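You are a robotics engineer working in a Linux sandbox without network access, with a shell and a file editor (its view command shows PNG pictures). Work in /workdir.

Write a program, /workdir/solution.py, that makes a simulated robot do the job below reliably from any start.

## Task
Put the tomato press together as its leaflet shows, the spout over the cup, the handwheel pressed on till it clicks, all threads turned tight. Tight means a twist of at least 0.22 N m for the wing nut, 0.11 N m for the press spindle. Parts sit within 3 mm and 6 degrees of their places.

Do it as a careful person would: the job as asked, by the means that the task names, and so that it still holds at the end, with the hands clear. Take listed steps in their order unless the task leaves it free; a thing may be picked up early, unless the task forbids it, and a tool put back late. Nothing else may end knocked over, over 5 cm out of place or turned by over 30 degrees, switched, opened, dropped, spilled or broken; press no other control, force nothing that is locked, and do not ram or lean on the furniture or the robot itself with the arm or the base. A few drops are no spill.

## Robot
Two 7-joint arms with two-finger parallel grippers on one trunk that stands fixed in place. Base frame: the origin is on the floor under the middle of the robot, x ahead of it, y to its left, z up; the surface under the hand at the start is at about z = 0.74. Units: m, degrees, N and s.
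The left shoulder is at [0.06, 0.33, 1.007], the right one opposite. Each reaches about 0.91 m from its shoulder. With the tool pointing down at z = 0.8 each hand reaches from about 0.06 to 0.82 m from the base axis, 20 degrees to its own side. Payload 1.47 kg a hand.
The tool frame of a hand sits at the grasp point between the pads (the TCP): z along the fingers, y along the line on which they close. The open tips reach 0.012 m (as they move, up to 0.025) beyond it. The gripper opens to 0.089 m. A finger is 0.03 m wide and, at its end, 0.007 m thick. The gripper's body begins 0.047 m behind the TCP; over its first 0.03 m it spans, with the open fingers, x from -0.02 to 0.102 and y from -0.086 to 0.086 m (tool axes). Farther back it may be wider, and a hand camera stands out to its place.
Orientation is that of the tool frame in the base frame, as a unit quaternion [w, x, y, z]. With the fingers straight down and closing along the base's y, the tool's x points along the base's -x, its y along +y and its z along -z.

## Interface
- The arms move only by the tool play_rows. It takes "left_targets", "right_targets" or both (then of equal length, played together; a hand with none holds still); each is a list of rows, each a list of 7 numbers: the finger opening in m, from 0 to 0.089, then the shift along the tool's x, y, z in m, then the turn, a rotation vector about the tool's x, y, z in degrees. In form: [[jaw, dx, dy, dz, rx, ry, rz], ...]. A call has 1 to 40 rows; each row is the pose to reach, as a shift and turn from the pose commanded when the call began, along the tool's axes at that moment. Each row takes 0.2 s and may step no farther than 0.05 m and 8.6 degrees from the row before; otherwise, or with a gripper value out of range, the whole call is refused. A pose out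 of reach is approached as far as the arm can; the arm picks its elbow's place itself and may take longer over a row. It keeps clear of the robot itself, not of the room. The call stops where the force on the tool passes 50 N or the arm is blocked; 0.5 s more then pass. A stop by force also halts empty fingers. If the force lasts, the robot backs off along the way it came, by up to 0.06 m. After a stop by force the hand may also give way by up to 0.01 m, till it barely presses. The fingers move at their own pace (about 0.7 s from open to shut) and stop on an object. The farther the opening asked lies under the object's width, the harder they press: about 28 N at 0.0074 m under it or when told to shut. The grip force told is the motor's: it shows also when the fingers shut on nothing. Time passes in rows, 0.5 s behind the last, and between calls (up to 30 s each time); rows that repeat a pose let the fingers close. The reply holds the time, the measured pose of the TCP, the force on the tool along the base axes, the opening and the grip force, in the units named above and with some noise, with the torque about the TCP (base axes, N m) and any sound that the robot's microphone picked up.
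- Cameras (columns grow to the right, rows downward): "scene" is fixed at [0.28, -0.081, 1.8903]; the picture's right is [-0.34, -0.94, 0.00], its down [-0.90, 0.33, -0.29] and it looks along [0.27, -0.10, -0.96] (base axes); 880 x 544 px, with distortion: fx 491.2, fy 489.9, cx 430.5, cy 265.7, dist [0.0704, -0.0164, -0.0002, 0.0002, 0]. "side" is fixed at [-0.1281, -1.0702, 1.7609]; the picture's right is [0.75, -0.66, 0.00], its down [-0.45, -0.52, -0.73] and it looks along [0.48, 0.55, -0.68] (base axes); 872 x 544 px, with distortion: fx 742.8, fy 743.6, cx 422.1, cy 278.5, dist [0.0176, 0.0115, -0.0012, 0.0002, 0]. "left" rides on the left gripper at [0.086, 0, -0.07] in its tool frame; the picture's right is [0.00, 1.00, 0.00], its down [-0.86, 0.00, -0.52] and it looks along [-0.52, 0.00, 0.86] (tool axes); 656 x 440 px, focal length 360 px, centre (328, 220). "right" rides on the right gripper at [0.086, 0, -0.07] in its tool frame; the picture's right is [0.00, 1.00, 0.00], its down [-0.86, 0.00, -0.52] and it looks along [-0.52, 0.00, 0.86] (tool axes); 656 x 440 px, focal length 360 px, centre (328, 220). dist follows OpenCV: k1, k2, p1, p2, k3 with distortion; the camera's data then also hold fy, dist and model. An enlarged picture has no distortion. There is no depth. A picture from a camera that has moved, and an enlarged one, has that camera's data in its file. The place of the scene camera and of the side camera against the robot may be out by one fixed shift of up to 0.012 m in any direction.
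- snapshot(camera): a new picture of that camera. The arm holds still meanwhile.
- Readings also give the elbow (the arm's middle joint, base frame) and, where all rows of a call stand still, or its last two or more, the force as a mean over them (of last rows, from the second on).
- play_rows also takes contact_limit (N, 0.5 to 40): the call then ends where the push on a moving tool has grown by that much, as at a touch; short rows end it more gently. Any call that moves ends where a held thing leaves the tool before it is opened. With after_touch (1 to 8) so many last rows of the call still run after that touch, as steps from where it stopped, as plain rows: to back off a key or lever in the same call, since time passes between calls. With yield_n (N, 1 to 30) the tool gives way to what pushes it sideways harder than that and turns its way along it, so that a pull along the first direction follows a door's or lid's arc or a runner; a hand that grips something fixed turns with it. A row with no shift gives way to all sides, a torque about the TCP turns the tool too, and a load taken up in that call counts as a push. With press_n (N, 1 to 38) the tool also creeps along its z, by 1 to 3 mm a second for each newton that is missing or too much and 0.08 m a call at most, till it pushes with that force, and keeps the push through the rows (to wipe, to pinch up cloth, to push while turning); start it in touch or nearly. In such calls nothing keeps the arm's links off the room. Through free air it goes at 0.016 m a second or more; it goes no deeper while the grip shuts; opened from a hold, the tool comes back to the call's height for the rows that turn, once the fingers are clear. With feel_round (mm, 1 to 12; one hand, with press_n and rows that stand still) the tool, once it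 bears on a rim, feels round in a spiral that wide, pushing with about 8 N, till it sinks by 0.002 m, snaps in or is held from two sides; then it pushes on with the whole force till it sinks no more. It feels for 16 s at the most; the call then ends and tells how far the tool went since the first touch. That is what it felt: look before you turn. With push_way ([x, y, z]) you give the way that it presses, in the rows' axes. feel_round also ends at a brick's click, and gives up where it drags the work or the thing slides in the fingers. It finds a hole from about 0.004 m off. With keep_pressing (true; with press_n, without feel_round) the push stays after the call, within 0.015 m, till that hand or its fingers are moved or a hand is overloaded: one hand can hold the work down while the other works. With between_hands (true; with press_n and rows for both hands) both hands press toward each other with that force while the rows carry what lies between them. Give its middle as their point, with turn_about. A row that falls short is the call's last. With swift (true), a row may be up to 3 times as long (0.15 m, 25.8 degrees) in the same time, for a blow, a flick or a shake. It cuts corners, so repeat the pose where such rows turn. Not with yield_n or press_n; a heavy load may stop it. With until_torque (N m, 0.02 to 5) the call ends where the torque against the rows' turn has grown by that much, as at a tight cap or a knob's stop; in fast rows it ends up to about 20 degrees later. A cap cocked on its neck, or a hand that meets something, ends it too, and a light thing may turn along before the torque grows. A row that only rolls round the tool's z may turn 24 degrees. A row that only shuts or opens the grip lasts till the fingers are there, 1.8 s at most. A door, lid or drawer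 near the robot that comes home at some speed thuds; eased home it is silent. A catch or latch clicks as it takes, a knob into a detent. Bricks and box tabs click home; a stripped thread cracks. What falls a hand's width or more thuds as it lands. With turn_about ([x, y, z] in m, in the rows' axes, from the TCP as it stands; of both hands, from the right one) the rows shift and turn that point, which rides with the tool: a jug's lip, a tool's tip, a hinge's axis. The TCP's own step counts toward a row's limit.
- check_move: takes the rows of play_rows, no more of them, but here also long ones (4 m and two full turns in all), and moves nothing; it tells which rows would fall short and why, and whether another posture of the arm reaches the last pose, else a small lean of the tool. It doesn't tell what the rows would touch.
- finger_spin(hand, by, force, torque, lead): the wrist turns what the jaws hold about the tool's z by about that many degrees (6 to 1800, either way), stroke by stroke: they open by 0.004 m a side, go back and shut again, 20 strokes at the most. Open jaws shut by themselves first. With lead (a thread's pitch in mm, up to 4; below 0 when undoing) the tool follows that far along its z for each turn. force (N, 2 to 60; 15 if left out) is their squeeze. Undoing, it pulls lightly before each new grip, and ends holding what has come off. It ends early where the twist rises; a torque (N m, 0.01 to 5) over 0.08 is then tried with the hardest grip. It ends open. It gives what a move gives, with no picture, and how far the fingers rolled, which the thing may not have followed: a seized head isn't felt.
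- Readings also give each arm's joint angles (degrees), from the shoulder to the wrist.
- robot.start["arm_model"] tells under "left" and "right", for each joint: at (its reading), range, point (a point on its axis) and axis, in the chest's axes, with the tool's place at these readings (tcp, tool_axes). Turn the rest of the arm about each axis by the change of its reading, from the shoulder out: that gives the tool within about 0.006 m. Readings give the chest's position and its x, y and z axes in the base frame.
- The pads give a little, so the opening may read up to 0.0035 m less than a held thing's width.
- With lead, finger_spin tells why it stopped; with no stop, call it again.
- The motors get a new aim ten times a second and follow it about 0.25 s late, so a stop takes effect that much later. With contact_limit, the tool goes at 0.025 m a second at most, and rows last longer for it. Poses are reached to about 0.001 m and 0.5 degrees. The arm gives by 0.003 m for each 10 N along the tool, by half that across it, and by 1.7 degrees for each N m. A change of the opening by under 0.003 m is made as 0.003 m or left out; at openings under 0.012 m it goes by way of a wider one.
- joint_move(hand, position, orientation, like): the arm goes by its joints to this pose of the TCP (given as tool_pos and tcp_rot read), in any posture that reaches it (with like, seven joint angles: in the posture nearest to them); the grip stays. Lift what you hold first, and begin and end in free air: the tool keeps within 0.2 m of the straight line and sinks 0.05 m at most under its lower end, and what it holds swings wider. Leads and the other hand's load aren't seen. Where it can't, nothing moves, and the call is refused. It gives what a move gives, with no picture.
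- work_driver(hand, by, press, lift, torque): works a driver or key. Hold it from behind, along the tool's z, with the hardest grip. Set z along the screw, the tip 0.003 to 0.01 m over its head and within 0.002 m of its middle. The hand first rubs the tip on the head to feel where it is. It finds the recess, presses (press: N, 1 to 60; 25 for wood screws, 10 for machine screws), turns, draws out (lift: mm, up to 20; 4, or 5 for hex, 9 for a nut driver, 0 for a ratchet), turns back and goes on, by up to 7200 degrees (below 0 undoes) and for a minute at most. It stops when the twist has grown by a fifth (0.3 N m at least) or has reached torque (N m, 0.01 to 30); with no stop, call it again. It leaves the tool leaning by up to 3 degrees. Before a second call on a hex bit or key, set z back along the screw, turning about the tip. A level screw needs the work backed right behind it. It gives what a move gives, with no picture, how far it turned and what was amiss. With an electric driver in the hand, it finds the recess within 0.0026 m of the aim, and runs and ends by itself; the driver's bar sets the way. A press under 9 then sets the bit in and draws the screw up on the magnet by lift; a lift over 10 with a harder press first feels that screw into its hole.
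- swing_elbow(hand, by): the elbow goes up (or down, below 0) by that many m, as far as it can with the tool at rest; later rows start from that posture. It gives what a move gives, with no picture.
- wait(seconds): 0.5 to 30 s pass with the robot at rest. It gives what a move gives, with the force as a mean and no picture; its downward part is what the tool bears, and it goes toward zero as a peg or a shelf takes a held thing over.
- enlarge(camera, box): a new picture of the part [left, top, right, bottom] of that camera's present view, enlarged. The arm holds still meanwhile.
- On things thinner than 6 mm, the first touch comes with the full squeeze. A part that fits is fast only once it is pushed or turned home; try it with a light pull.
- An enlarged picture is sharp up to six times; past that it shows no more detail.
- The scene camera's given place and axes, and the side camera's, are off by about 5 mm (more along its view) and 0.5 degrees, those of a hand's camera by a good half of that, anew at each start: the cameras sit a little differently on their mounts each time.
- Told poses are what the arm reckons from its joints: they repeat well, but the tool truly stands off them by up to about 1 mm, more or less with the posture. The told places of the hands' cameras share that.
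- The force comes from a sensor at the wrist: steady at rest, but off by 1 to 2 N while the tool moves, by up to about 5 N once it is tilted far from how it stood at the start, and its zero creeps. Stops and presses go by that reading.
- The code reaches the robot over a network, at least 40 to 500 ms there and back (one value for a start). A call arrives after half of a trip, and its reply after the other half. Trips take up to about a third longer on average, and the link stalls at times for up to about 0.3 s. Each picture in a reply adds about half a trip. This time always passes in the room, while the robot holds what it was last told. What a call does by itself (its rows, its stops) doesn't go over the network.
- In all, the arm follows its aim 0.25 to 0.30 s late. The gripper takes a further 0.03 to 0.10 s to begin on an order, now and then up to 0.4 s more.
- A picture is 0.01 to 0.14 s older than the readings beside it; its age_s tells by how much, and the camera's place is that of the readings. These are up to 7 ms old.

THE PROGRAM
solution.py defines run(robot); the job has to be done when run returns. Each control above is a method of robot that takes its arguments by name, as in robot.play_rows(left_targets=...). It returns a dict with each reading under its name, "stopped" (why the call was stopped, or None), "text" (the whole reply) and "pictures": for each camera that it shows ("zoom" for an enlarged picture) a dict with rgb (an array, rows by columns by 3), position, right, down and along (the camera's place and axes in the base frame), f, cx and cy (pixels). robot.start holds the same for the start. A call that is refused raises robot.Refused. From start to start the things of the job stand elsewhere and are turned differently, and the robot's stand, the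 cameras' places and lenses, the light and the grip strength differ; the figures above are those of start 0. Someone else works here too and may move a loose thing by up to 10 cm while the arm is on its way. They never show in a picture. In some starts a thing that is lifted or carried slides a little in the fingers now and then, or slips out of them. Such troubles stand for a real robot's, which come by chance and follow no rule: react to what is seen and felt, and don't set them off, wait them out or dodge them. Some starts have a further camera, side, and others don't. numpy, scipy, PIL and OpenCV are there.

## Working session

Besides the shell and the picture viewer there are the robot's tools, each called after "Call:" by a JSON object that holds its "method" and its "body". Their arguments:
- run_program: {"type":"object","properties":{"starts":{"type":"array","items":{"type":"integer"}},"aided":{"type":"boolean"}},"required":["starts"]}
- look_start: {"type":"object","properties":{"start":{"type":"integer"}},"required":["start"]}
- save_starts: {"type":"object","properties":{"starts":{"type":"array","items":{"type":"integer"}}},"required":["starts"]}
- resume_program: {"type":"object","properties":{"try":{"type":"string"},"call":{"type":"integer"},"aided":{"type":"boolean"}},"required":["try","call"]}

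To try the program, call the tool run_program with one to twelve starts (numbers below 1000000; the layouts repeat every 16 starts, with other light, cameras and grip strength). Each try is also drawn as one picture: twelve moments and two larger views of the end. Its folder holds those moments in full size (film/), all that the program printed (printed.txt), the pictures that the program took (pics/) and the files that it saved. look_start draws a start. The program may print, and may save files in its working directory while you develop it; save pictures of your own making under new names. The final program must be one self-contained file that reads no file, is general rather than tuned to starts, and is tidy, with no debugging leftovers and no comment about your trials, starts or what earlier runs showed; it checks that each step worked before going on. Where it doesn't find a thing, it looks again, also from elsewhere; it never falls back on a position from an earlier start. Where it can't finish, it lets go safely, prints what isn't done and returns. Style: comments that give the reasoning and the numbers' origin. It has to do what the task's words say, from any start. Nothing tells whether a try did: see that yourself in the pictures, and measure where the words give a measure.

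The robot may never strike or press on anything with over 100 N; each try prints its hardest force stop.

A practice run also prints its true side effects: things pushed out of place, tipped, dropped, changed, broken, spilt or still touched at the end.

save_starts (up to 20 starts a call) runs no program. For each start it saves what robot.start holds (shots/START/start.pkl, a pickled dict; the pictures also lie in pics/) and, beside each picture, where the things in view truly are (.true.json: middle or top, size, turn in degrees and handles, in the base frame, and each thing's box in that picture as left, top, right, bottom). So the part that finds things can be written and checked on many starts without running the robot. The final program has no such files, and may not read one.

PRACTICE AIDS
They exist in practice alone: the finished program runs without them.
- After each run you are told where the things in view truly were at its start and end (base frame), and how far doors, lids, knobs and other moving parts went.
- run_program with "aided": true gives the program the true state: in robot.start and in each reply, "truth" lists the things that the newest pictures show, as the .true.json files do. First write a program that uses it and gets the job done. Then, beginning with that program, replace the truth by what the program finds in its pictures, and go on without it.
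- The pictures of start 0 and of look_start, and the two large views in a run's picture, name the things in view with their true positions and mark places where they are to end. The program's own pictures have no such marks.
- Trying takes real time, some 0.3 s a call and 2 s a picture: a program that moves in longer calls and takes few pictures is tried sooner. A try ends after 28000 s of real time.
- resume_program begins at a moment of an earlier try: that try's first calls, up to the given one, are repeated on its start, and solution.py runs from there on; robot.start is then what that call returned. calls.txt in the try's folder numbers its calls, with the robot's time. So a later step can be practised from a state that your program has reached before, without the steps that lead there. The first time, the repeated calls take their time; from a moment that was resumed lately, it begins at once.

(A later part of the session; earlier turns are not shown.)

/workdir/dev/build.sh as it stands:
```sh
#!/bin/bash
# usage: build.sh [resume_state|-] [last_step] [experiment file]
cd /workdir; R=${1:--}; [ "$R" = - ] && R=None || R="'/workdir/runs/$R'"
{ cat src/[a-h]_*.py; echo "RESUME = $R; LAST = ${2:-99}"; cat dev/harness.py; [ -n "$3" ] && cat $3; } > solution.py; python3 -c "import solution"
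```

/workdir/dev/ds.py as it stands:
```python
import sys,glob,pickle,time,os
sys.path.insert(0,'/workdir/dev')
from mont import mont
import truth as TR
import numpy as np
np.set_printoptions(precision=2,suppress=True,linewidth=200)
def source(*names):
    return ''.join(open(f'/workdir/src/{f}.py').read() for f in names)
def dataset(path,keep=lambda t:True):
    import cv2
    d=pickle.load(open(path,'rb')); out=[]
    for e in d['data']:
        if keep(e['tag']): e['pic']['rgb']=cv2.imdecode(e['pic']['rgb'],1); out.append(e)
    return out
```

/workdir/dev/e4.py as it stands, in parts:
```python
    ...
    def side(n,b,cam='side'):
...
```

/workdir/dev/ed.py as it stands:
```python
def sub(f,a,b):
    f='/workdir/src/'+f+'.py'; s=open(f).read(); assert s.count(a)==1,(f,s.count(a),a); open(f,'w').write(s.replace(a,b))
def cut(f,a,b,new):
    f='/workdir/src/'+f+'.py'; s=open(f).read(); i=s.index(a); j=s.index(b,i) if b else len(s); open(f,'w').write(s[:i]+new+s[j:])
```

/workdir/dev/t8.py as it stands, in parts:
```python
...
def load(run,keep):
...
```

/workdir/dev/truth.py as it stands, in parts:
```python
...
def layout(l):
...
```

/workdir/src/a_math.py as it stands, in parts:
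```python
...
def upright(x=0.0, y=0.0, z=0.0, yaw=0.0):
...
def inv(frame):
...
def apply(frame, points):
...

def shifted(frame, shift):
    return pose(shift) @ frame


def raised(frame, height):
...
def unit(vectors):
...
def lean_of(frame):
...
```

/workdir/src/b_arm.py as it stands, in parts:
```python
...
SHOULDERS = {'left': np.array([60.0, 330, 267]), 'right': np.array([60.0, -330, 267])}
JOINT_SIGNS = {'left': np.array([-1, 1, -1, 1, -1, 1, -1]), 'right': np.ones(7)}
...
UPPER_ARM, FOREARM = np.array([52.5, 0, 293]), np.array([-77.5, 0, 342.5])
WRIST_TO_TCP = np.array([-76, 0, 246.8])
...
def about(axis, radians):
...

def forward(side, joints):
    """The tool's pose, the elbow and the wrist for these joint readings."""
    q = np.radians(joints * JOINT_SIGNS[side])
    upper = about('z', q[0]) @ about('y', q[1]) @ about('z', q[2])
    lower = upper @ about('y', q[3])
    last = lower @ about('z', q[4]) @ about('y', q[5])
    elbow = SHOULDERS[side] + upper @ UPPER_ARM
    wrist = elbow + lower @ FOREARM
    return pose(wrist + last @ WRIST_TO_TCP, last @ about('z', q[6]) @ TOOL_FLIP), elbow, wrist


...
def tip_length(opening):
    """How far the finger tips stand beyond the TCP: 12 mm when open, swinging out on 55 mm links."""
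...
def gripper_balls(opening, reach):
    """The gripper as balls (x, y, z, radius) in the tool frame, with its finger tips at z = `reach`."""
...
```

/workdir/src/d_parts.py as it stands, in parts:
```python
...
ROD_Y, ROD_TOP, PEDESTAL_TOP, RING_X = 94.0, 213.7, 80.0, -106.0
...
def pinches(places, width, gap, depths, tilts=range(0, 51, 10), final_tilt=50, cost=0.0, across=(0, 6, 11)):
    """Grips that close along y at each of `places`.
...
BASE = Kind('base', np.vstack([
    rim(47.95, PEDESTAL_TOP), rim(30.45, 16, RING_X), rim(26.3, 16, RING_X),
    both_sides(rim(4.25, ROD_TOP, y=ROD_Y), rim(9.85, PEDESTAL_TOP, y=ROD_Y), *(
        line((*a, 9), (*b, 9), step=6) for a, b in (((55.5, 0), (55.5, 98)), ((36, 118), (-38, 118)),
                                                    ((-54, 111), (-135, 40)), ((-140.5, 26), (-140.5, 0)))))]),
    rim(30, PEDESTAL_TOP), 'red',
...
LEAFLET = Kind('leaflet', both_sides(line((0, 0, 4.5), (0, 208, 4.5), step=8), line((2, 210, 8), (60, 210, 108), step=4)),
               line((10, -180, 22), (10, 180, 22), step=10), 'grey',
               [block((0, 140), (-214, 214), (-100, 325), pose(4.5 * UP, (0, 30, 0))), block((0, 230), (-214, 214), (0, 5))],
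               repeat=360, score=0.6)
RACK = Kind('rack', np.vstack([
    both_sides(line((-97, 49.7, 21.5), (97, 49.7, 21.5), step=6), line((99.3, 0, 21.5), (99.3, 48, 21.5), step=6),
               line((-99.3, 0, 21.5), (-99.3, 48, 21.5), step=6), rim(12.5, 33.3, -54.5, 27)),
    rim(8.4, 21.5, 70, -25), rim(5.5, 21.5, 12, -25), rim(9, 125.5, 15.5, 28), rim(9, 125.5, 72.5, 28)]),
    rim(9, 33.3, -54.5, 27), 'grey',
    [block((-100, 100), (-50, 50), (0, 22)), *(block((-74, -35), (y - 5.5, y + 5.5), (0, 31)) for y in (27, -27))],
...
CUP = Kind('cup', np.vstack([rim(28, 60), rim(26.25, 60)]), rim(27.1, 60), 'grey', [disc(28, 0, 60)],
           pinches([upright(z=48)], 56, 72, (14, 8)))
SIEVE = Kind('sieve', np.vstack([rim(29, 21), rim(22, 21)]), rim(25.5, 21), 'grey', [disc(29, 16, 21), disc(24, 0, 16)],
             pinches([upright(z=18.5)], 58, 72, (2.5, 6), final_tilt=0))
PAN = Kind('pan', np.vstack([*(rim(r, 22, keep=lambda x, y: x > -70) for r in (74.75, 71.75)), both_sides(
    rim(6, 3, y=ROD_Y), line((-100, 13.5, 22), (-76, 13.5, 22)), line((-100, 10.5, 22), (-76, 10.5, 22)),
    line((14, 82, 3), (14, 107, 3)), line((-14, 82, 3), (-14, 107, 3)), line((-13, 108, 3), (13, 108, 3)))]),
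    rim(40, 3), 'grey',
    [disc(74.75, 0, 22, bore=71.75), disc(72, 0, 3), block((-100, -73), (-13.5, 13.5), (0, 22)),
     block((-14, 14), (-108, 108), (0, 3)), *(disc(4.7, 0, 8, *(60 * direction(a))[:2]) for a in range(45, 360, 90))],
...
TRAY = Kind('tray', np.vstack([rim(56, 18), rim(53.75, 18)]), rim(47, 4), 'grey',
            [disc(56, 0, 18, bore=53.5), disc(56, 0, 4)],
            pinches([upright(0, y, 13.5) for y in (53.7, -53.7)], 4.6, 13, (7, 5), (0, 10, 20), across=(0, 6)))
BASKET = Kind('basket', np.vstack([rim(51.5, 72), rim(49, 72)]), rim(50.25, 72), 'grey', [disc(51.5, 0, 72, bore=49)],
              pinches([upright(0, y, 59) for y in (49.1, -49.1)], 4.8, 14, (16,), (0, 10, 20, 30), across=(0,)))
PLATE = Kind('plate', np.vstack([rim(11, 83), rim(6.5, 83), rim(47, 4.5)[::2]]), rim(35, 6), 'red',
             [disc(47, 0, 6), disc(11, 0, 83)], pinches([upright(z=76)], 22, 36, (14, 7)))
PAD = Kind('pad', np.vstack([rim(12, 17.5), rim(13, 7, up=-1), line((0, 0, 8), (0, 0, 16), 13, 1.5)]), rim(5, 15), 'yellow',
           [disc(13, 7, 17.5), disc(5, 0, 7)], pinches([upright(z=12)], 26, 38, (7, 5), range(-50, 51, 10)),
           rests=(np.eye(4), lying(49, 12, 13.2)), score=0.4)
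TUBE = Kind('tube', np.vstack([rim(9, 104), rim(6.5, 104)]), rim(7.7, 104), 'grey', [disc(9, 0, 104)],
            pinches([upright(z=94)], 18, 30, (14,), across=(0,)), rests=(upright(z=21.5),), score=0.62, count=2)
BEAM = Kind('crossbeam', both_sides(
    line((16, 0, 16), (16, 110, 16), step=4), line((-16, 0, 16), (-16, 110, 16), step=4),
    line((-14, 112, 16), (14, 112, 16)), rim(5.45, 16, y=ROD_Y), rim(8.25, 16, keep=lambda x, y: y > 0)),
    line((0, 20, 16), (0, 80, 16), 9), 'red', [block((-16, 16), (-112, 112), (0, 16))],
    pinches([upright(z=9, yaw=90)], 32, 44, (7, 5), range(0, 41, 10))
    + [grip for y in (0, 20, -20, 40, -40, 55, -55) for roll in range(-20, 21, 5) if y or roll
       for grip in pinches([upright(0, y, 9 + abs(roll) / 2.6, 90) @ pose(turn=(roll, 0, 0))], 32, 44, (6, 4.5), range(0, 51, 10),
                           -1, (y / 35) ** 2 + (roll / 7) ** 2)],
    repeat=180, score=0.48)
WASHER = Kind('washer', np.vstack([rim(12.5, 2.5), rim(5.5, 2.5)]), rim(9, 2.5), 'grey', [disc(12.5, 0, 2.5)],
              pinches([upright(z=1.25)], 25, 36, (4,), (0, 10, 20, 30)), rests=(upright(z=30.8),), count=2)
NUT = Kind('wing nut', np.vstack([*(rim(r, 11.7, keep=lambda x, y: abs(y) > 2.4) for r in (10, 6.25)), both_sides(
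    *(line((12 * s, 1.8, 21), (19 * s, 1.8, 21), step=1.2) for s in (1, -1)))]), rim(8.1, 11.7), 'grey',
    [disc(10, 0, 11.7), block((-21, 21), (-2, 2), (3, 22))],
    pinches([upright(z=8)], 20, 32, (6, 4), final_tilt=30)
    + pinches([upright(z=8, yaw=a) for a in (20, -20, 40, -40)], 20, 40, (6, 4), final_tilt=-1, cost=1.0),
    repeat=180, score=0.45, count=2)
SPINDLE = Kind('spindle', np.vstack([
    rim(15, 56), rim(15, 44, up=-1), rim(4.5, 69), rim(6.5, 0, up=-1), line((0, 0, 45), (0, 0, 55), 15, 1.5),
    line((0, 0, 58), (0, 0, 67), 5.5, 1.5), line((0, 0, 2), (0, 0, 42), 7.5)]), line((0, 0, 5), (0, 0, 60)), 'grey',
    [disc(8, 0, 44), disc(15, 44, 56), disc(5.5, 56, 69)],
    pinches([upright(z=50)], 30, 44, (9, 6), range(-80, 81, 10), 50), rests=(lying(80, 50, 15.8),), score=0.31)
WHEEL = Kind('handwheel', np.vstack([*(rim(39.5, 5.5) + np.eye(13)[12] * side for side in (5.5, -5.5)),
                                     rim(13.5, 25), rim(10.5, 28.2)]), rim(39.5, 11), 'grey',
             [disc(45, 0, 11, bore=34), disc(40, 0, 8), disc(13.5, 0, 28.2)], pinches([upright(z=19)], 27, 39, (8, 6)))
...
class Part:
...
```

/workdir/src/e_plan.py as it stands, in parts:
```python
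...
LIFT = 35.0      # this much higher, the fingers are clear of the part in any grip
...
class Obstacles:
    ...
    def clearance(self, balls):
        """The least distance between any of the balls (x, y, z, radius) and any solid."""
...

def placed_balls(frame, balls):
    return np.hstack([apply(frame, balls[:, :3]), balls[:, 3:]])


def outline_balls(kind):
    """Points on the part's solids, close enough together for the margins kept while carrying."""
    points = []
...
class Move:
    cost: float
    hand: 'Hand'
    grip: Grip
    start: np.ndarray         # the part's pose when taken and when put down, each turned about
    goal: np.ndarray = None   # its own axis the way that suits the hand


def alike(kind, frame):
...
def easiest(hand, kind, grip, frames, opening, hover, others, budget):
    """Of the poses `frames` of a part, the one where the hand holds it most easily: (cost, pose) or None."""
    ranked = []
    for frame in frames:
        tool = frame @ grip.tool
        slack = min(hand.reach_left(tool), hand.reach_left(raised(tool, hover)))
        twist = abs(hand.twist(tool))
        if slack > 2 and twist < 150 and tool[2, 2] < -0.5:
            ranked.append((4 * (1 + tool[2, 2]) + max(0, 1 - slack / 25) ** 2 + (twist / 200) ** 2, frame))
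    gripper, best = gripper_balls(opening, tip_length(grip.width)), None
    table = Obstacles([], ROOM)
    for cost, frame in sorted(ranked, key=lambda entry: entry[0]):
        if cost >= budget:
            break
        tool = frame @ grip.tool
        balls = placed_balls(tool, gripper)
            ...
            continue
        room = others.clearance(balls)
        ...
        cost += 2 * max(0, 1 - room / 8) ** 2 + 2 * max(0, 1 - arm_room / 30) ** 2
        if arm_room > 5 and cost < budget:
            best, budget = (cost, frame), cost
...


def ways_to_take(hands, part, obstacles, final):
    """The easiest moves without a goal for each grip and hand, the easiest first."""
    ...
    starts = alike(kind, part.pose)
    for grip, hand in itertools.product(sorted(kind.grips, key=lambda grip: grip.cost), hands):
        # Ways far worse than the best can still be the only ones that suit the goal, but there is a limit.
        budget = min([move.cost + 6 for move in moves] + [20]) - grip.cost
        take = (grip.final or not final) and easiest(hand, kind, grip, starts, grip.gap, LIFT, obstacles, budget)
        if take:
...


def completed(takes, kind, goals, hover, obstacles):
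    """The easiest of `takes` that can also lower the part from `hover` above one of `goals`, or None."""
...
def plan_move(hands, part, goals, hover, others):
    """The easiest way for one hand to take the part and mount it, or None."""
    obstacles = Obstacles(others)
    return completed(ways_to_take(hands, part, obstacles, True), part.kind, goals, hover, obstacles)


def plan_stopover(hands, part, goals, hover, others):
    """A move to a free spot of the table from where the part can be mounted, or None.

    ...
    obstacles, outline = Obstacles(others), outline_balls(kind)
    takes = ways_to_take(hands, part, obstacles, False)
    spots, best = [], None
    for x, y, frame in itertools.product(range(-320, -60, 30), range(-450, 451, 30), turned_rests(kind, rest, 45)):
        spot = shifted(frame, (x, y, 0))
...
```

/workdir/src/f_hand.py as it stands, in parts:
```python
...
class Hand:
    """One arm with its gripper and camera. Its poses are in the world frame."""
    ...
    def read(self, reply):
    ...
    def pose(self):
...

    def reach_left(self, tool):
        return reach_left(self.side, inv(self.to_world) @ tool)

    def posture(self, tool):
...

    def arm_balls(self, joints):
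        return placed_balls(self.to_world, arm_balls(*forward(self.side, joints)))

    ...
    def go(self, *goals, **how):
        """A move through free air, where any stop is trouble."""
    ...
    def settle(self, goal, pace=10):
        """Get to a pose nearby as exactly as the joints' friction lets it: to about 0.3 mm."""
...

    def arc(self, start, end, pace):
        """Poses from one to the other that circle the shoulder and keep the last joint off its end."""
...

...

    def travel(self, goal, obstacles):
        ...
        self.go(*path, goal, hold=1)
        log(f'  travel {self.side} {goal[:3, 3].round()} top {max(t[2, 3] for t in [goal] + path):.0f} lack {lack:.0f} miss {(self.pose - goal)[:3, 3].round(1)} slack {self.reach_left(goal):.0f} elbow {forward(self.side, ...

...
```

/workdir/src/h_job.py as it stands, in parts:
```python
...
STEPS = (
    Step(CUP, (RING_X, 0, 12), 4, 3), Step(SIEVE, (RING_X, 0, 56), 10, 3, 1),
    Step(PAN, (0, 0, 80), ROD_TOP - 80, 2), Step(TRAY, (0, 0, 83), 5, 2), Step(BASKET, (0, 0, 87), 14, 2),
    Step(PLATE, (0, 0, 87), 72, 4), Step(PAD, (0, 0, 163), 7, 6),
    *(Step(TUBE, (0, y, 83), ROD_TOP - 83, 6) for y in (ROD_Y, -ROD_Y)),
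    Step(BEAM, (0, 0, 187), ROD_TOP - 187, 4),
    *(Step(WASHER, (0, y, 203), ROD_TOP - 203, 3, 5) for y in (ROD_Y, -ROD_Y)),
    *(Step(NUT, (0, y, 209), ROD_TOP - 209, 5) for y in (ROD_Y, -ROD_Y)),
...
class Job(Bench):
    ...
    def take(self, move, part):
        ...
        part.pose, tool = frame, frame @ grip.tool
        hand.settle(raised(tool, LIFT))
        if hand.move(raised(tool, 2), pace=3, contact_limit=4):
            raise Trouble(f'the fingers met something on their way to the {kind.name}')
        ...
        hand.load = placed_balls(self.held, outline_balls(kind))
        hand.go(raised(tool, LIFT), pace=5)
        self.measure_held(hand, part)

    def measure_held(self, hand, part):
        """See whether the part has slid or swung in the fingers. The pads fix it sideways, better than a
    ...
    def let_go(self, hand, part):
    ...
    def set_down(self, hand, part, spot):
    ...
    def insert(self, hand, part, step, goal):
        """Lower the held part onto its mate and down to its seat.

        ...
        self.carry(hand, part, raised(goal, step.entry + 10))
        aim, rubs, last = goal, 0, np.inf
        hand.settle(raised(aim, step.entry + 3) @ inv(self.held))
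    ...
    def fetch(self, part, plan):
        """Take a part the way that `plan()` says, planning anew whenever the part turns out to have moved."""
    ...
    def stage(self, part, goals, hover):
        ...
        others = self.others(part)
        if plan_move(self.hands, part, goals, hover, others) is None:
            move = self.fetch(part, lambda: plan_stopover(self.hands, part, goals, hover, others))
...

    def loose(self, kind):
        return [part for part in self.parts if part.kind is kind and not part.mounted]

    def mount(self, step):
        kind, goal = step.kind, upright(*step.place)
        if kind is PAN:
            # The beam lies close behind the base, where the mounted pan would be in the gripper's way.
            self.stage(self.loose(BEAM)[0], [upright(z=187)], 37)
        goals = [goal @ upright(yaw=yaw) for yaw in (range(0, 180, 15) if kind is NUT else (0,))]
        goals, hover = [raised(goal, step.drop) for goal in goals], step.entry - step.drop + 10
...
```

View /workdir/pics/m.png

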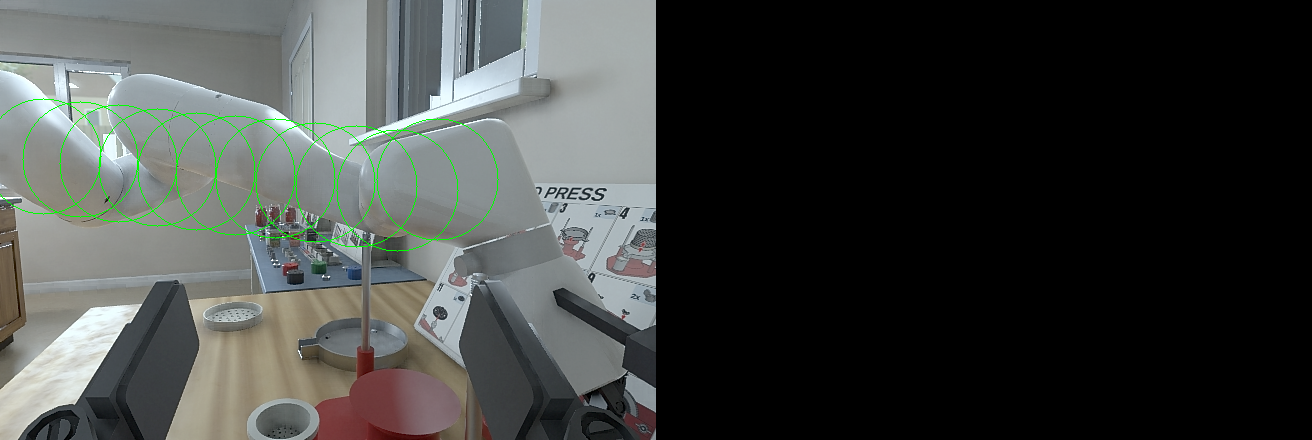

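```bash
cd /workdir; export OMP_NUM_THREADS=1 OPENBLAS_NUM_THREADS=1; cat > dev/p.py <<'E'
from ed import *
cut('b_arm','def forward(','def reach_left','''def forward(side, joints):
    """The poses of the forearm, at the elbow, and of the wrist for these joint readings."""
    q = np.radians(joints * JOINT_SIGNS[side])
    upper = about('z', q[0]) @ about('y', q[1]) @ about('z', q[2])
    lower = pose(SHOULDERS[side] + upper @ UPPER_ARM, upper @ about('y', q[3]))
    fork = lower @ pose(FOREARM, about('z', q[4]))
    return lower, fork, fork @ pose(turn=about('y', q[5]))


''')
cut('b_arm','def arm_balls',None,'''def arm_balls(side, joints):
    """Forearm and wrist as balls. The forearm's last link bows out to the arm's own side to carry the wrist."""
    lower, fork, wrist = forward(side, joints)
    bow = np.array([(0, 0, -160, 44), (0, 22, -120, 44), (0, 45, -80, 42), (0, 58, -40, 42), (0, 58, 0, 42), (0, 25, 0, 42)])
    return np.vstack([placed_balls(lower, np.array([(0, 0, 0, 70), *((FOREARM[0], 0, z, 50) for z in range(0, 161, 40))])),
                      placed_balls(fork, bow * (1, 1 if side == 'left' else -1, 1, 1)),
                      placed_balls(wrist, np.array([(x, 0, 0, 46) for x in (0, -38, WRIST_TO_TCP[0])]))])


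''')
sub('e_plan','''def placed_balls(frame, balls):
    return np.hstack([apply(frame, balls[:, :3]), balls[:, 3:]])


''','')
sub('a_math','def shifted(','''def placed_balls(frame, balls):
    """Balls are rows of x, y, z and radius."""
    return np.hstack([apply(frame, balls[:, :3]), balls[:, 3:]])


def shifted(''')
sub('f_hand',"arm_balls(*forward(self.side, joints))","arm_balls(self.side, joints)")
sub('f_hand',"{forward(self.side, self.joints)[1][2]:.0f}/{0 if self.posture(goal) is None else forward(self.side, self.posture(goal))[1][2]:.0f}","{forward(self.side, self.joints)[0][2, 3]:.0f}/{0 if self.posture(goal) is None else forward(self.side, self.posture(goal))[0][2, 3]:.0f} armroom {obstacles.clearance(self.arm_balls(self.joints)):.0f}")
sub('f_hand',"    def arc(self",'''    def mind_elbow(self, goal, obstacles):
        """Rows let the elbow drift aside. Raise it if the forearm would then come close to something at `goal`."""
        balls = placed_balls(pose((goal - self.pose)[:3, 3]), self.arm_balls(self.joints))
        if obstacles.clearance(balls) < 35:
            self.read(self.robot.swing_elbow(hand=self.side, by=0.15))
            log(f'  elbow {obstacles.clearance(balls):.0f} ->', obstacles.clearance(placed_balls(pose((goal - self.pose)[:3, 3]), self.arm_balls(self.joints))), self.joints, self.posture(self.pose))  #DBG

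    def arc(self''')
sub('e_plan',"if arm_room > 5 and","if arm_room > 10 and")
cut('d_parts',"    + [grip for y in (0, 20","    repeat=180, score=0.48","")
sub('d_parts',"range(0, 41, 10))\n    repeat=180, score=0.48)\n","""range(0, 41, 10)),
    repeat=180, score=0.48)
# Grips near the beam's ends cannot lift its 0.39 kg but will do to slide it. They may also lean across it for reach.
BEAM_DRAGS = [grip for y, roll in itertools.product((95, -95, 75, -75), range(-15, 16, 5))
              for grip in pinches([upright(0, y, 9 + abs(roll) / 2.6, 90) @ pose(turn=(roll, 0, 0))], 32, 42, (6, 4.5),
                                  range(0, 51, 10), cost=(roll / 8) ** 2 + (95 - abs(y)) / 40)]
""")
sub('d_parts',"58, 72, (2.5, 6), final_tilt=0))","58, 72, (9, 6)))")
sub('h_job',"(RING_X, 0, 56), 10, 3, 1)","(RING_X, 0, 56), 14, 3, 8)")
sub('d_parts',"25, 36, (4,), (0, 10, 20, 30))","25, 36, (6.5, 4.5), (0, 10, 20, 30))")
sub('h_job',"ROD_TOP - 203, 3, 5)","ROD_TOP - 203, 3, 6.5)")
sub('e_plan',"def ways_to_take(hands, part, obstacles, final):","def ways_to_take(hands, part, grips, obstacles):")
sub('e_plan',"sorted(kind.grips, key","sorted(grips, key")
sub('e_plan',"take = (grip.final or not final) and easiest","take = easiest")
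sub('e_plan',"""    obstacles = Obstacles(others)
    return completed(ways_to_take(hands, part, obstacles, True), part.kind""","""    obstacles, grips = Obstacles(others), [grip for grip in part.kind.grips if grip.final]
    return completed(ways_to_take(hands, part, grips, obstacles), part.kind""")
sub('e_plan',"ways_to_take(hands, part, obstacles, False)","ways_to_take(hands, part, kind.grips, obstacles)")
sub('e_plan',"    spots, best = [], None\n","    if not takes:\n        return None\n    spots, best = [], None\n")
open('src/e_plan.py','a').write('''def trailing(take, length, turn):
    """The beam's poses as its gripped end is drawn `length` mm, `turn` degrees off its axis, and it swings in behind."""
    end = take.start @ upright(0, take.grip.tool[1, 3])
    way = upright(yaw=turn)[:3, :3] @ unit(end[:3, 3] - take.start[:3, 3])
    return [shifted(end @ upright(yaw=turn * share), way * length * share) @ inv(end) @ take.start
            for share in np.linspace(0, 1, int(length / 15))[1:]]


def plan_drag(hands, part, goals, hover, others):
    """A way to slide the beam out of a gap, to where a hand can take it by its middle, or None."""
    obstacles, outline = Obstacles(others), outline_balls(BEAM)
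    takes = ways_to_take(hands, part, BEAM_DRAGS, obstacles)
    # The best grip at either end for either hand: the others would meet the same things on the way.
    takes = {(take.hand, round(take.start[1, 1] * np.sign(take.grip.tool[1, 3]))): take for take in takes[::-1]}.values()
    best = None
    for take, turn, length in itertools.product(takes, (0, 15, -15, 30, -30), (180, 260, 340)):
        hand, grip, cost = take.hand, take.grip, take.cost + length / 300
        path = trailing(take, length, turn)
        balls = np.vstack([outline, placed_balls(grip.tool, gripper_balls(grip.gap, tip_length(grip.width)))])
        if best and cost > best.cost or min(hand.reach_left(frame @ grip.tool) for frame in path) < 2:
            continue
        room = min(obstacles.clearance(placed_balls(frame, balls)) - min(5, k) for k, frame in enumerate(path))
        joints = [hand.posture(frame @ grip.tool) for frame in path[::2]] if room > 0 else [None]
        if all(q is not None and obstacles.clearance(hand.arm_balls(q)) > 15 for q in joints):
            onward = plan_move(hands, Part(BEAM, path[-1]), goals, hover, others)
            if onward and (best is None or cost + onward.cost < best.cost):
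                best = Move(cost + onward.cost, hand, grip, take.start, path[-1], (length, turn))
    return best


''')
sub('e_plan',"# its own axis the way that suits the hand\n","# its own axis the way that suits the hand\n    drag: tuple = None        # length and turn, if the part is slid rather than carried\n")
sub('h_job','''        hand.go(raised(tool, LIFT), pace=5)
        self.measure_held(hand, part)
''','''        if not move.drag:
            hand.go(raised(tool, LIFT), pace=5)
            self.measure_held(hand, part)
''')
sub('h_job',"        hand.settle(raised(tool, LIFT))\n","        hand.mind_elbow(tool, self.obstacles())\n        hand.settle(raised(tool, LIFT))\n")
sub('h_job',"        aim, rubs, last","        hand.mind_elbow(goal @ inv(self.held), self.obstacles(part))\n        aim, rubs, last")
cut('h_job',"        if plan_move(self.hands, part, goals, hover, others) is None:","    def loose",'''        if plan_move(self.hands, part, goals, hover, others):
            return
        move = self.fetch(part, lambda: part.kind is BEAM and plan_drag(self.hands, part, goals, hover, others)
                          or plan_stopover(self.hands, part, goals, hover, others))
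        if move.drag:
            # The gripped end rides 3 mm up, so that the fingers stay off the table.
            path = [raised(frame, 3) @ move.grip.tool for frame in trailing(move, *move.drag)]
            move.hand.go(raised(move.hand.pose, 3), *path, pace=8)
            self.let_go(move.hand, part)
            part.pose = move.goal
        else:
            self.set_down(move.hand, part, move.goal)

''')
cut('h_job',"        if kind is PAN:","        goals = [goal","")
E
python3 dev/p.py; cat > dev/t6.py <<'E'
import sys; sys.path.insert(0,'/workdir/dev')
from ds import *
exec(source('a_math','b_arm','c_vision','d_parts','e_plan','f_hand','g_find','h_job'))
log=lambda *a:0
K={'juice cup':CUP,'seed sieve':SIEVE,'juice pan':PAN,'drain tray':TRAY,'press basket':BASKET,'pressing plate':PLATE,'thrust pad':PAD,'spacer tube':TUBE,'crossbeam':BEAM,'washer':WASHER,'wing nut':NUT,'press spindle':SPINDLE,'handwheel':WHEEL}
class R: start=pickle.load(open('/workdir/shots/0/start.pkl','rb'))
def world(l):
    B=TR.BASE[l]-([8,0] if l in(12,14) else 0); hs=[Hand(R,'left'),Hand(R,'right')]
    for h in hs: h.to_world=upright(*-B)
    P=[Part(BASE,np.eye(4)),Part(LEAFLET,upright(*{0:(164,88,0,1.6),2:(165,96),6:(182,91),9:(171,102,0,-2),1:(164,114,0,3.5),3:(168,76),7:(174,129),12:(172,90)}.get(l,(175,115))))]
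    for n,c,y,t in TR.layout(l):
        k=K[n]; x,yy=c[:2]-B; F=upright(x,yy)@k.rests[0]
        if k is PAN: F=upright(x,yy,0,y+90)@upright(12.5)
        if k is BEAM: F=upright(x,yy,0,y+90)
        if k is NUT: F=upright(x,yy,0,y)
        if k is SPINDLE: F=upright(x,yy,0,y-90)@upright(15)@k.rests[0]
        if k is PAD and t: F=upright(x,yy,0,-113)@k.rests[1]
        P.append(Part(k,F))
        if k is WASHER: ry=y+90
    m=np.mean([p.pose[:3,3] for p in P if p.kind is WASHER],0); P.append(Part(RACK,upright(m[0],m[1],0,ry)@upright(54.5)))
    return hs,P
def d(m):
    t=m.start@m.grip.tool; return '%s%.1f/t%d'%(m.hand.side[0],m.cost,180-lean_of(t))
for l in map(int,sys.argv[2:] if __name__=="__main__" else []):
    hs,P=world(l); t=time.time(); o=f'{l}:'
    for s in STEPS:
        k=s.kind; g=upright(*s.place); e=s.entry-s.drop+10
        p=[p for p in P if p.kind is k and not p.mounted][0]; oth=[q for q in P if q is not p]; t1=time.time()
        if sys.argv[1]=='all' or k.name[:4] in sys.argv[1]:
            gs=[raised(g,s.drop)@upright(yaw=a) for a in (range(0,180,15) if k is NUT else [0])]
            m=plan_move(hs,p,gs,e,oth); o+=' '+k.name[:4]+':'
            if m is None:
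                m=k is BEAM and plan_drag(hs,p,gs,e,oth) or plan_stopover(hs,p,gs,e,oth)
                if m is None: o+='NOSTOP'
                else:
                    o+=d(m)+('[y%d r%d %s]'%(m.grip.tool[1,3],np.degrees(np.arcsin(m.grip.tool[2,1])),m.drag) if k is BEAM else '')+'>'; p.pose=m.goal; m=plan_move(hs,p,gs,e,oth)
            o+=d(m) if m else 'NONE'
        p.pose=g; p.mounted=True
        if time.time()-t1>4: o+='(%ds)'%(time.time()-t1)
    print(o,flush=True)
E
python3 dev/t6.py cros,wash,siev 0 1 2 3 4 5 6 7  > /tmp/a.txt & python3 dev/t6.py cros,wash,siev 8 9 10 11 12 13 14 15  > /tmp/b.txt; wait; cat /tmp/a.txt /tmp/b.txt
```

```text
0: siev:r0.5/t0 cros:l4.2/t40[y-98 r-4 (180, 15)]>r0.5/t0 wash:r1.4/t0 wash:r1.4/t0
1: siev:l0.5/t0 cros:l4.6/t20[y-90 r0 (180, 0)]>l1.2/t9 wash:r3.2/t20 wash:r1.4/t0
2: siev:r0.5/t0 cros:r1.7/t9 wash:r1.4/t0 wash:r1.4/t0
3: siev:r0.5/t0 cros:r4.1/t22[y-90 r10 (180, -30)]>r0.3/t0 wash:r2.5/t9 wash:r1.4/t0
4: siev:r0.5/t0 cros:NOSTOPNONE wash:r1.4/t0 wash:r1.4/t0
5: siev:l0.5/t0 cros:l4.4/t14[y-98 r-9 (180, 30)]>l1.1/t9 wash:r3.2/t20 wash:r1.4/t0
6: siev:l0.5/t0 cros:l2.9/t4[y-95 r-4 (180, 30)]>l1.1/t9 wash:r3.2/t20 wash:r1.4/t0
7: siev:l0.5/t0 cros:l5.5/t22[y-90 r-9 (260, 30)]>l1.1/t9 wash:r3.2/t20 wash:r1.4/t0
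8: siev:r0.5/t0 cros:r5.1/t39 wash:r1.4/t0 wash:r1.4/t0
9: siev:l0.5/t0 cros:r3.2/t9[y-87 r0 (180, 0)]>r0.3/t0 wash:r2.5/t9 wash:r1.4/t0
10: siev:r0.5/t0 cros:l5.2/t30[y-94 r-4 (180, 15)]>l1.7/t20 wash:r3.2/t20 wash:r1.4/t0
11: siev:l0.5/t0 cros:r4.5/t30[y-94 r5 (180, -15)]>r1.1/t10 wash:r3.2/t20 wash:r1.4/t0
12: siev:l0.5/t0 cros:l4.4/t30[y-94 r-4 (260, 15)]>l0.3/t0 wash:l2.7/t9 wash:l2.5/t9
13: siev:l0.5/t0 cros:l5.5/t22[y-90 r-9 (180, 30)]>l1.1/t9 wash:r3.2/t20 wash:r1.4/t0
14: siev:r0.5/t0 cros:l1.5/t4[y-95 r-4 (180, 30)]>l0.2/t0 wash:l2.3/t0 wash:r2.6/t9
15: siev:r0.5/t0 cros:r4.3/t39 wash:r2.5/t9 wash:r1.4/t0
```

```bash
cd /workdir; export OMP_NUM_THREADS=1 OPENBLAS_NUM_THREADS=1; cat > dev/t7.py <<'E'
from t6 import *
hs,P=world(4)
for s in STEPS[:9]:
    p=[p for p in P if p.kind is s.kind and not p.mounted][0]; p.pose=upright(*s.place); p.mounted=True
p=[p for p in P if p.kind is BEAM][0]; oth=[q for q in P if q is not p]; O=Obstacles(oth); outline=outline_balls(BEAM)
print([(q.kind.name,q.pose[:2,3].round()) for q in P if not q.mounted])
takes = ways_to_take(hs, p, BEAM_DRAGS, O)
takes = {(take.hand, round(take.start[1, 1] * np.sign(take.grip.tool[1, 3]))): take for take in takes[::-1]}.values()
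for take in takes:
  for turn in (0,15,-15,30,-30):
    path=trailing(take,180,turn); grip=take.grip
    balls = np.vstack([outline, placed_balls(grip.tool, gripper_balls(grip.gap, tip_length(grip.width)))])
    print(take.hand.side,round(take.cost,1),(take.start@grip.tool)[:3,3].round(),turn,round(min(take.hand.reach_left(f@grip.tool) for f in path)),[round(O.clearance(placed_balls(f,balls))) for f in path])
E
python3 dev/t7.py
```

```text
[('base', array([0., 0.])), ('leaflet', array([175., 115.])), ('crossbeam', array([112.,  -5.])), ('handwheel', array([ 280., -132.])), ('spindle', array([-277., -287.])), ('washer', array([ -84., -349.])), ('washer', array([ -83., -295.])), ('wing nut', array([-308., -322.])), ('wing nut', array([ 136., -268.])), ('rack', array([ -29., -323.]))]
right 0.7 [ 94. -98.  29.] 0 53 [4, 3, 8, 15, 16, 16, 15, 15, 13, -1, -9]
right 0.7 [ 94. -98.  29.] 15 17 [6, 9, 17, 29, 30, 30, 31, 16, 2, -3, -3]
right 0.7 [ 94. -98.  29.] -15 58 [0, -3, 2, 2, 1, 3, 2, 2, 2, 5, -10]
right 0.7 [ 94. -98.  29.] 30 -23 [10, 16, 26, 35, 36, 35, 30, 18, 2, -3, 0]
right 0.7 [ 94. -98.  29.] -30 61 [-3, -3, -3, 0, 0, 0, 0, 0, 0, 0, 0]
right 0.5 [132.  88.  28.] 0 -87 [8, 5, 2, -1, -4, -7, -10, -13, -16, -19, -22]
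right 0.5 [132.  88.  28.] 15 -47 [12, 13, 13, 14, 15, 16, 17, 18, 19, 19, 20]
right 0.5 [132.  88.  28.] -15 -121 [4, -2, -9, -15, -22, -29, -35, -42, -48, -54, -61]
right 0.5 [132.  88.  28.] 30 -2 [16, 20, 25, 29, 34, 34, 30, 26, 22, 18, 15]
right 0.5 [132.  88.  28.] -30 -146 [1, -9, -18, -28, -38, -47, -56, -66, -70, -73, -78]
```

```bash
cd /workdir; export OMP_NUM_THREADS=1 OPENBLAS_NUM_THREADS=1; python3 - <<'E'
import sys; sys.path.insert(0,'dev')
from ed import *
sub('e_plan',"(0, 15, -15, 30, -30), (180, 260, 340))","(0, 15, -15, 30, -30, 45, -45), (120, 170, 240, 320))")
E
python3 dev/t6.py cros 0 1 2 3 4 5 6 7  > /tmp/a.txt & python3 dev/t6.py cros 8 9 10 11 12 13 14 15  > /tmp/b.txt; wait; cat /tmp/a.txt /tmp/b.txt; dev/build.sh - 13
```

```text
0: cros:r1.7/t9[y97 r0 (120, 0)]>r0.6/t0
1: cros:l4.6/t20[y-90 r0 (170, 0)]>l1.2/t9
2: cros:r1.7/t9
3: cros:r4.2/t22[y-90 r10 (170, -30)]>r0.5/t0
4: cros:r1.6/t0[y95 r0 (170, 45)]>r0.5/t0
5: cros:l4.3/t14[y-98 r-9 (170, 45)]>l1.0/t9
6: cros:l2.7/t4[y-95 r-4 (120, 30)]>l1.0/t9
7: cros:l5.4/t22[y-90 r-9 (240, 45)]>l1.0/t9
8: cros:r5.1/t39
9: cros:r3.2/t9[y-87 r0 (170, 0)]>r0.3/t0
10: cros:l5.2/t30[y-94 r-4 (170, 15)]>l1.7/t20
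11: cros:r4.5/t30[y-94 r5 (170, -15)]>r1.1/t10
12: cros:l4.3/t30[y-94 r-4 (240, 15)]>l0.3/t0
13: cros:l5.6/t22[y-90 r-9 (240, 45)]>l1.0/t9
14: cros:l1.4/t4[y-95 r-4 (170, 45)]>l0.2/t0
15: cros:r4.3/t39
```

Call:
{"method": "run_program", "body": {"starts": [0,7,12]}}

```text
start 0: the program ran to its end; ended at 831 s after 517 calls; force stops 0; side effects: none; picture: runs/015_start0/film.png
truly, at the start (base frame, m): juice cup middle [0.377, -0.172, 0.77], turned -100.0 degrees; seed sieve middle [0.334, -0.008, 0.75], turned 148.0 degrees; juice pan middle [0.668, 0.023, 0.751], turned -88.0 degrees; drain tray middle [0.533, 0.236, 0.749], turned 77.0 degrees; press basket middle [0.52, -0.435, 0.776], turned -90.0 degrees; pressing plate middle [0.637, -0.428, 0.781], turned -88.0 degrees; thrust pad middle [0.423, -0.369, 0.749], turned -40.0 degrees; spacer tube middle [0.561, -0.547, 0.814], turned -90.0 degrees; washer middle [0.491, -0.547, 0.772], turned -90.0 degrees; spacer tube middle [0.618, -0.547, 0.814], turned -90.0 degrees; washer middle [0.491, -0.601, 0.772], turned -90.0 degrees; crossbeam middle [0.731, -0.235, 0.748], turned -86.0 degrees; wing nut middle [0.901, -0.425, 0.751], turned 175.0 degrees; wing nut middle [0.866, -0.474, 0.751], turned 166.0 degrees; press spindle middle [0.512, -0.721, 0.753], turned -140.0 degrees; handwheel middle [0.759, -0.462, 0.754], turned -101.0 degrees
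truly, at the end (base frame, m): juice cup middle [0.514, -0.234, 0.782], turned -115.0 degrees; seed sieve middle [0.515, -0.235, 0.806], turned 114.0 degrees; juice pan middle [0.609, -0.234, 0.831], turned -90.0 degrees; drain tray middle [0.621, -0.233, 0.833], turned -57.0 degrees; press basket middle [0.62, -0.234, 0.864], turned -59.0 degrees; pressing plate middle [0.62, -0.235, 0.869], turned -57.0 degrees; thrust pad middle [0.62, -0.234, 0.913], turned 6.0 degrees; spacer tube middle [0.621, -0.328, 0.876], turned -60.0 degrees; washer middle [0.62, -0.14, 0.945], turned -55.0 degrees; spacer tube middle [0.62, -0.14, 0.876], turned -58.0 degrees; washer middle [0.621, -0.329, 0.945], turned -71.0 degrees; crossbeam middle [0.62, -0.235, 0.936], turned -90.0 degrees; wing nut middle [0.386, -0.235, 0.751], turned -179.0 degrees; wing nut middle [0.866, -0.474, 0.751], turned 166.0 degrees; press spindle middle [0.512, -0.721, 0.753], turned -140.0 degrees; handwheel middle [0.759, -0.462, 0.754], turned -101.0 degrees

start 7: the program ran to its end; ended at 944 s after 532 calls; force stops 0; side effects: tp nut1 is still touched; picture: runs/015_start7/film.png
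truly, at the start (base frame, m): juice cup middle [0.51, 0.262, 0.77], turned -22.0 degrees; seed sieve middle [0.731, 0.445, 0.75], turned 144.0 degrees; juice pan middle [0.733, 0.267, 0.751], turned -86.0 degrees; drain tray middle [0.486, 0.47, 0.749], turned -180.0 degrees; press basket middle [0.568, -0.186, 0.776], turned -97.0 degrees; pressing plate middle [0.766, -0.182, 0.781], turned -98.0 degrees; thrust pad middle [0.724, -0.454, 0.749], turned -57.0 degrees; spacer tube middle [0.648, -0.306, 0.814], turned -83.0 degrees; washer middle [0.578, -0.314, 0.772], turned -83.0 degrees; spacer tube middle [0.704, -0.299, 0.814], turned -83.0 degrees; washer middle [0.584, -0.367, 0.772], turned -83.0 degrees; crossbeam middle [0.809, 0.02, 0.748], turned -90.0 degrees; wing nut middle [0.663, -0.181, 0.751], turned -52.0 degrees; wing nut middle [0.62, -0.458, 0.751], turned -92.0 degrees; press spindle middle [0.433, -0.308, 0.753], turned 179.0 degrees; handwheel middle [0.871, -0.336, 0.754], turned 166.0 degrees
truly, at the end (base frame, m): juice cup middle [0.565, 0.015, 0.782], turned -37.0 degrees; seed sieve middle [0.564, 0.014, 0.806], turned 40.0 degrees; juice pan middle [0.657, 0.014, 0.831], turned -90.0 degrees; drain tray middle [0.67, 0.014, 0.833], turned 135.0 degrees; press basket middle [0.67, 0.015, 0.864], turned -52.0 degrees; pressing plate middle [0.671, 0.015, 0.869], turned -83.0 degrees; thrust pad middle [0.67, 0.015, 0.913], turned -57.0 degrees; spacer tube middle [0.671, -0.078, 0.876], turned -68.0 degrees; washer middle [0.67, 0.109, 0.945], turned -52.0 degrees; spacer tube middle [0.671, 0.11, 0.876], turned -53.0 degrees; washer middle [0.671, -0.078, 0.945], turned -65.0 degrees; crossbeam middle [0.671, 0.015, 0.936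], turned -90.0 degrees; wing nut middle [0.67, 0.109, 0.964], turned -150.0 degrees; wing nut middle [0.62, -0.458, 0.751], turned -92.0 degrees; press spindle middle [0.433, -0.308, 0.753], turned 179.0 degrees; handwheel middle [0.871, -0.336, 0.754], turned 166.0 degrees

start 12: the program ran to its end; ended at 314 s after 201 calls; force stops 0; side effects: none; picture: runs/015_start12/film.png
truly, at the start (base frame, m): juice cup middle [0.448, 0.254, 0.77], turned -74.0 degrees; seed sieve middle [0.493, 0.364, 0.75], turned -4.0 degrees; juice pan middle [0.71, 0.369, 0.751], turned -89.0 degrees; drain tray middle [0.524, 0.546, 0.749], turned -16.0 degrees; press basket middle [0.57, -0.085, 0.776], turned -90.0 degrees; pressing plate middle [0.707, -0.083, 0.781], turned -85.0 degrees; thrust pad middle [0.572, -0.294, 0.751], turned -58.0 degrees; spacer tube middle [0.622, -0.219, 0.814], turned -113.0 degrees; washer middle [0.557, -0.192, 0.772], turned -113.0 degrees; spacer tube middle [0.674, -0.242, 0.814], turned -113.0 degrees; washer middle [0.536, -0.241, 0.772], turned -113.0 degrees; crossbeam middle [0.794, 0.055, 0.748], turned -90.0 degrees; wing nut middle [0.758, -0.227, 0.751], turned 151.0 degrees; wing nut middle [0.794, -0.302, 0.751], turned 145.0 degrees; press spindle middle [0.475, -0.009, 0.753], turned 37.0 degrees; handwheel middle [0.86, -0.182, 0.754], turned -169.0 degrees
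truly, at the end (base frame, m): juice cup middle [0.564, 0.116, 0.782], turned -89.0 degrees; seed sieve middle [0.564, 0.116, 0.806], turned -3.0 degrees; juice pan middle [0.657, 0.115, 0.831], turned -90.0 degrees; drain tray middle [0.527, 0.544, 0.749], turned -19.0 degrees; press basket middle [0.57, -0.085, 0.776], turned -90.0 degrees; pressing plate middle [0.707, -0.083, 0.781], turned -85.0 degrees; thrust pad middle [0.572, -0.294, 0.751], turned -58.0 degrees; spacer tube middle [0.622, -0.219, 0.814], turned -113.0 degrees; washer middle [0.557, -0.192, 0.772], turned -113.0 degrees; spacer tube middle [0.674, -0.242, 0.814], turned -113.0 degrees; washer middle [0.536, -0.241, 0.772], turned -113.0 degrees; crossbeam middle [0.794, 0.055, 0.748], turned -90.0 degrees; wing nut middle [0.758, -0.227, 0.751], turned 151.0 degrees; wing nut middle [0.794, -0.302, 0.751], turned 145.0 degrees; press spindle middle [0.475, -0.009, 0.753], turned 37.0 degrees; handwheel middle [0.86, -0.182, 0.754], turned -169.0 degrees
```

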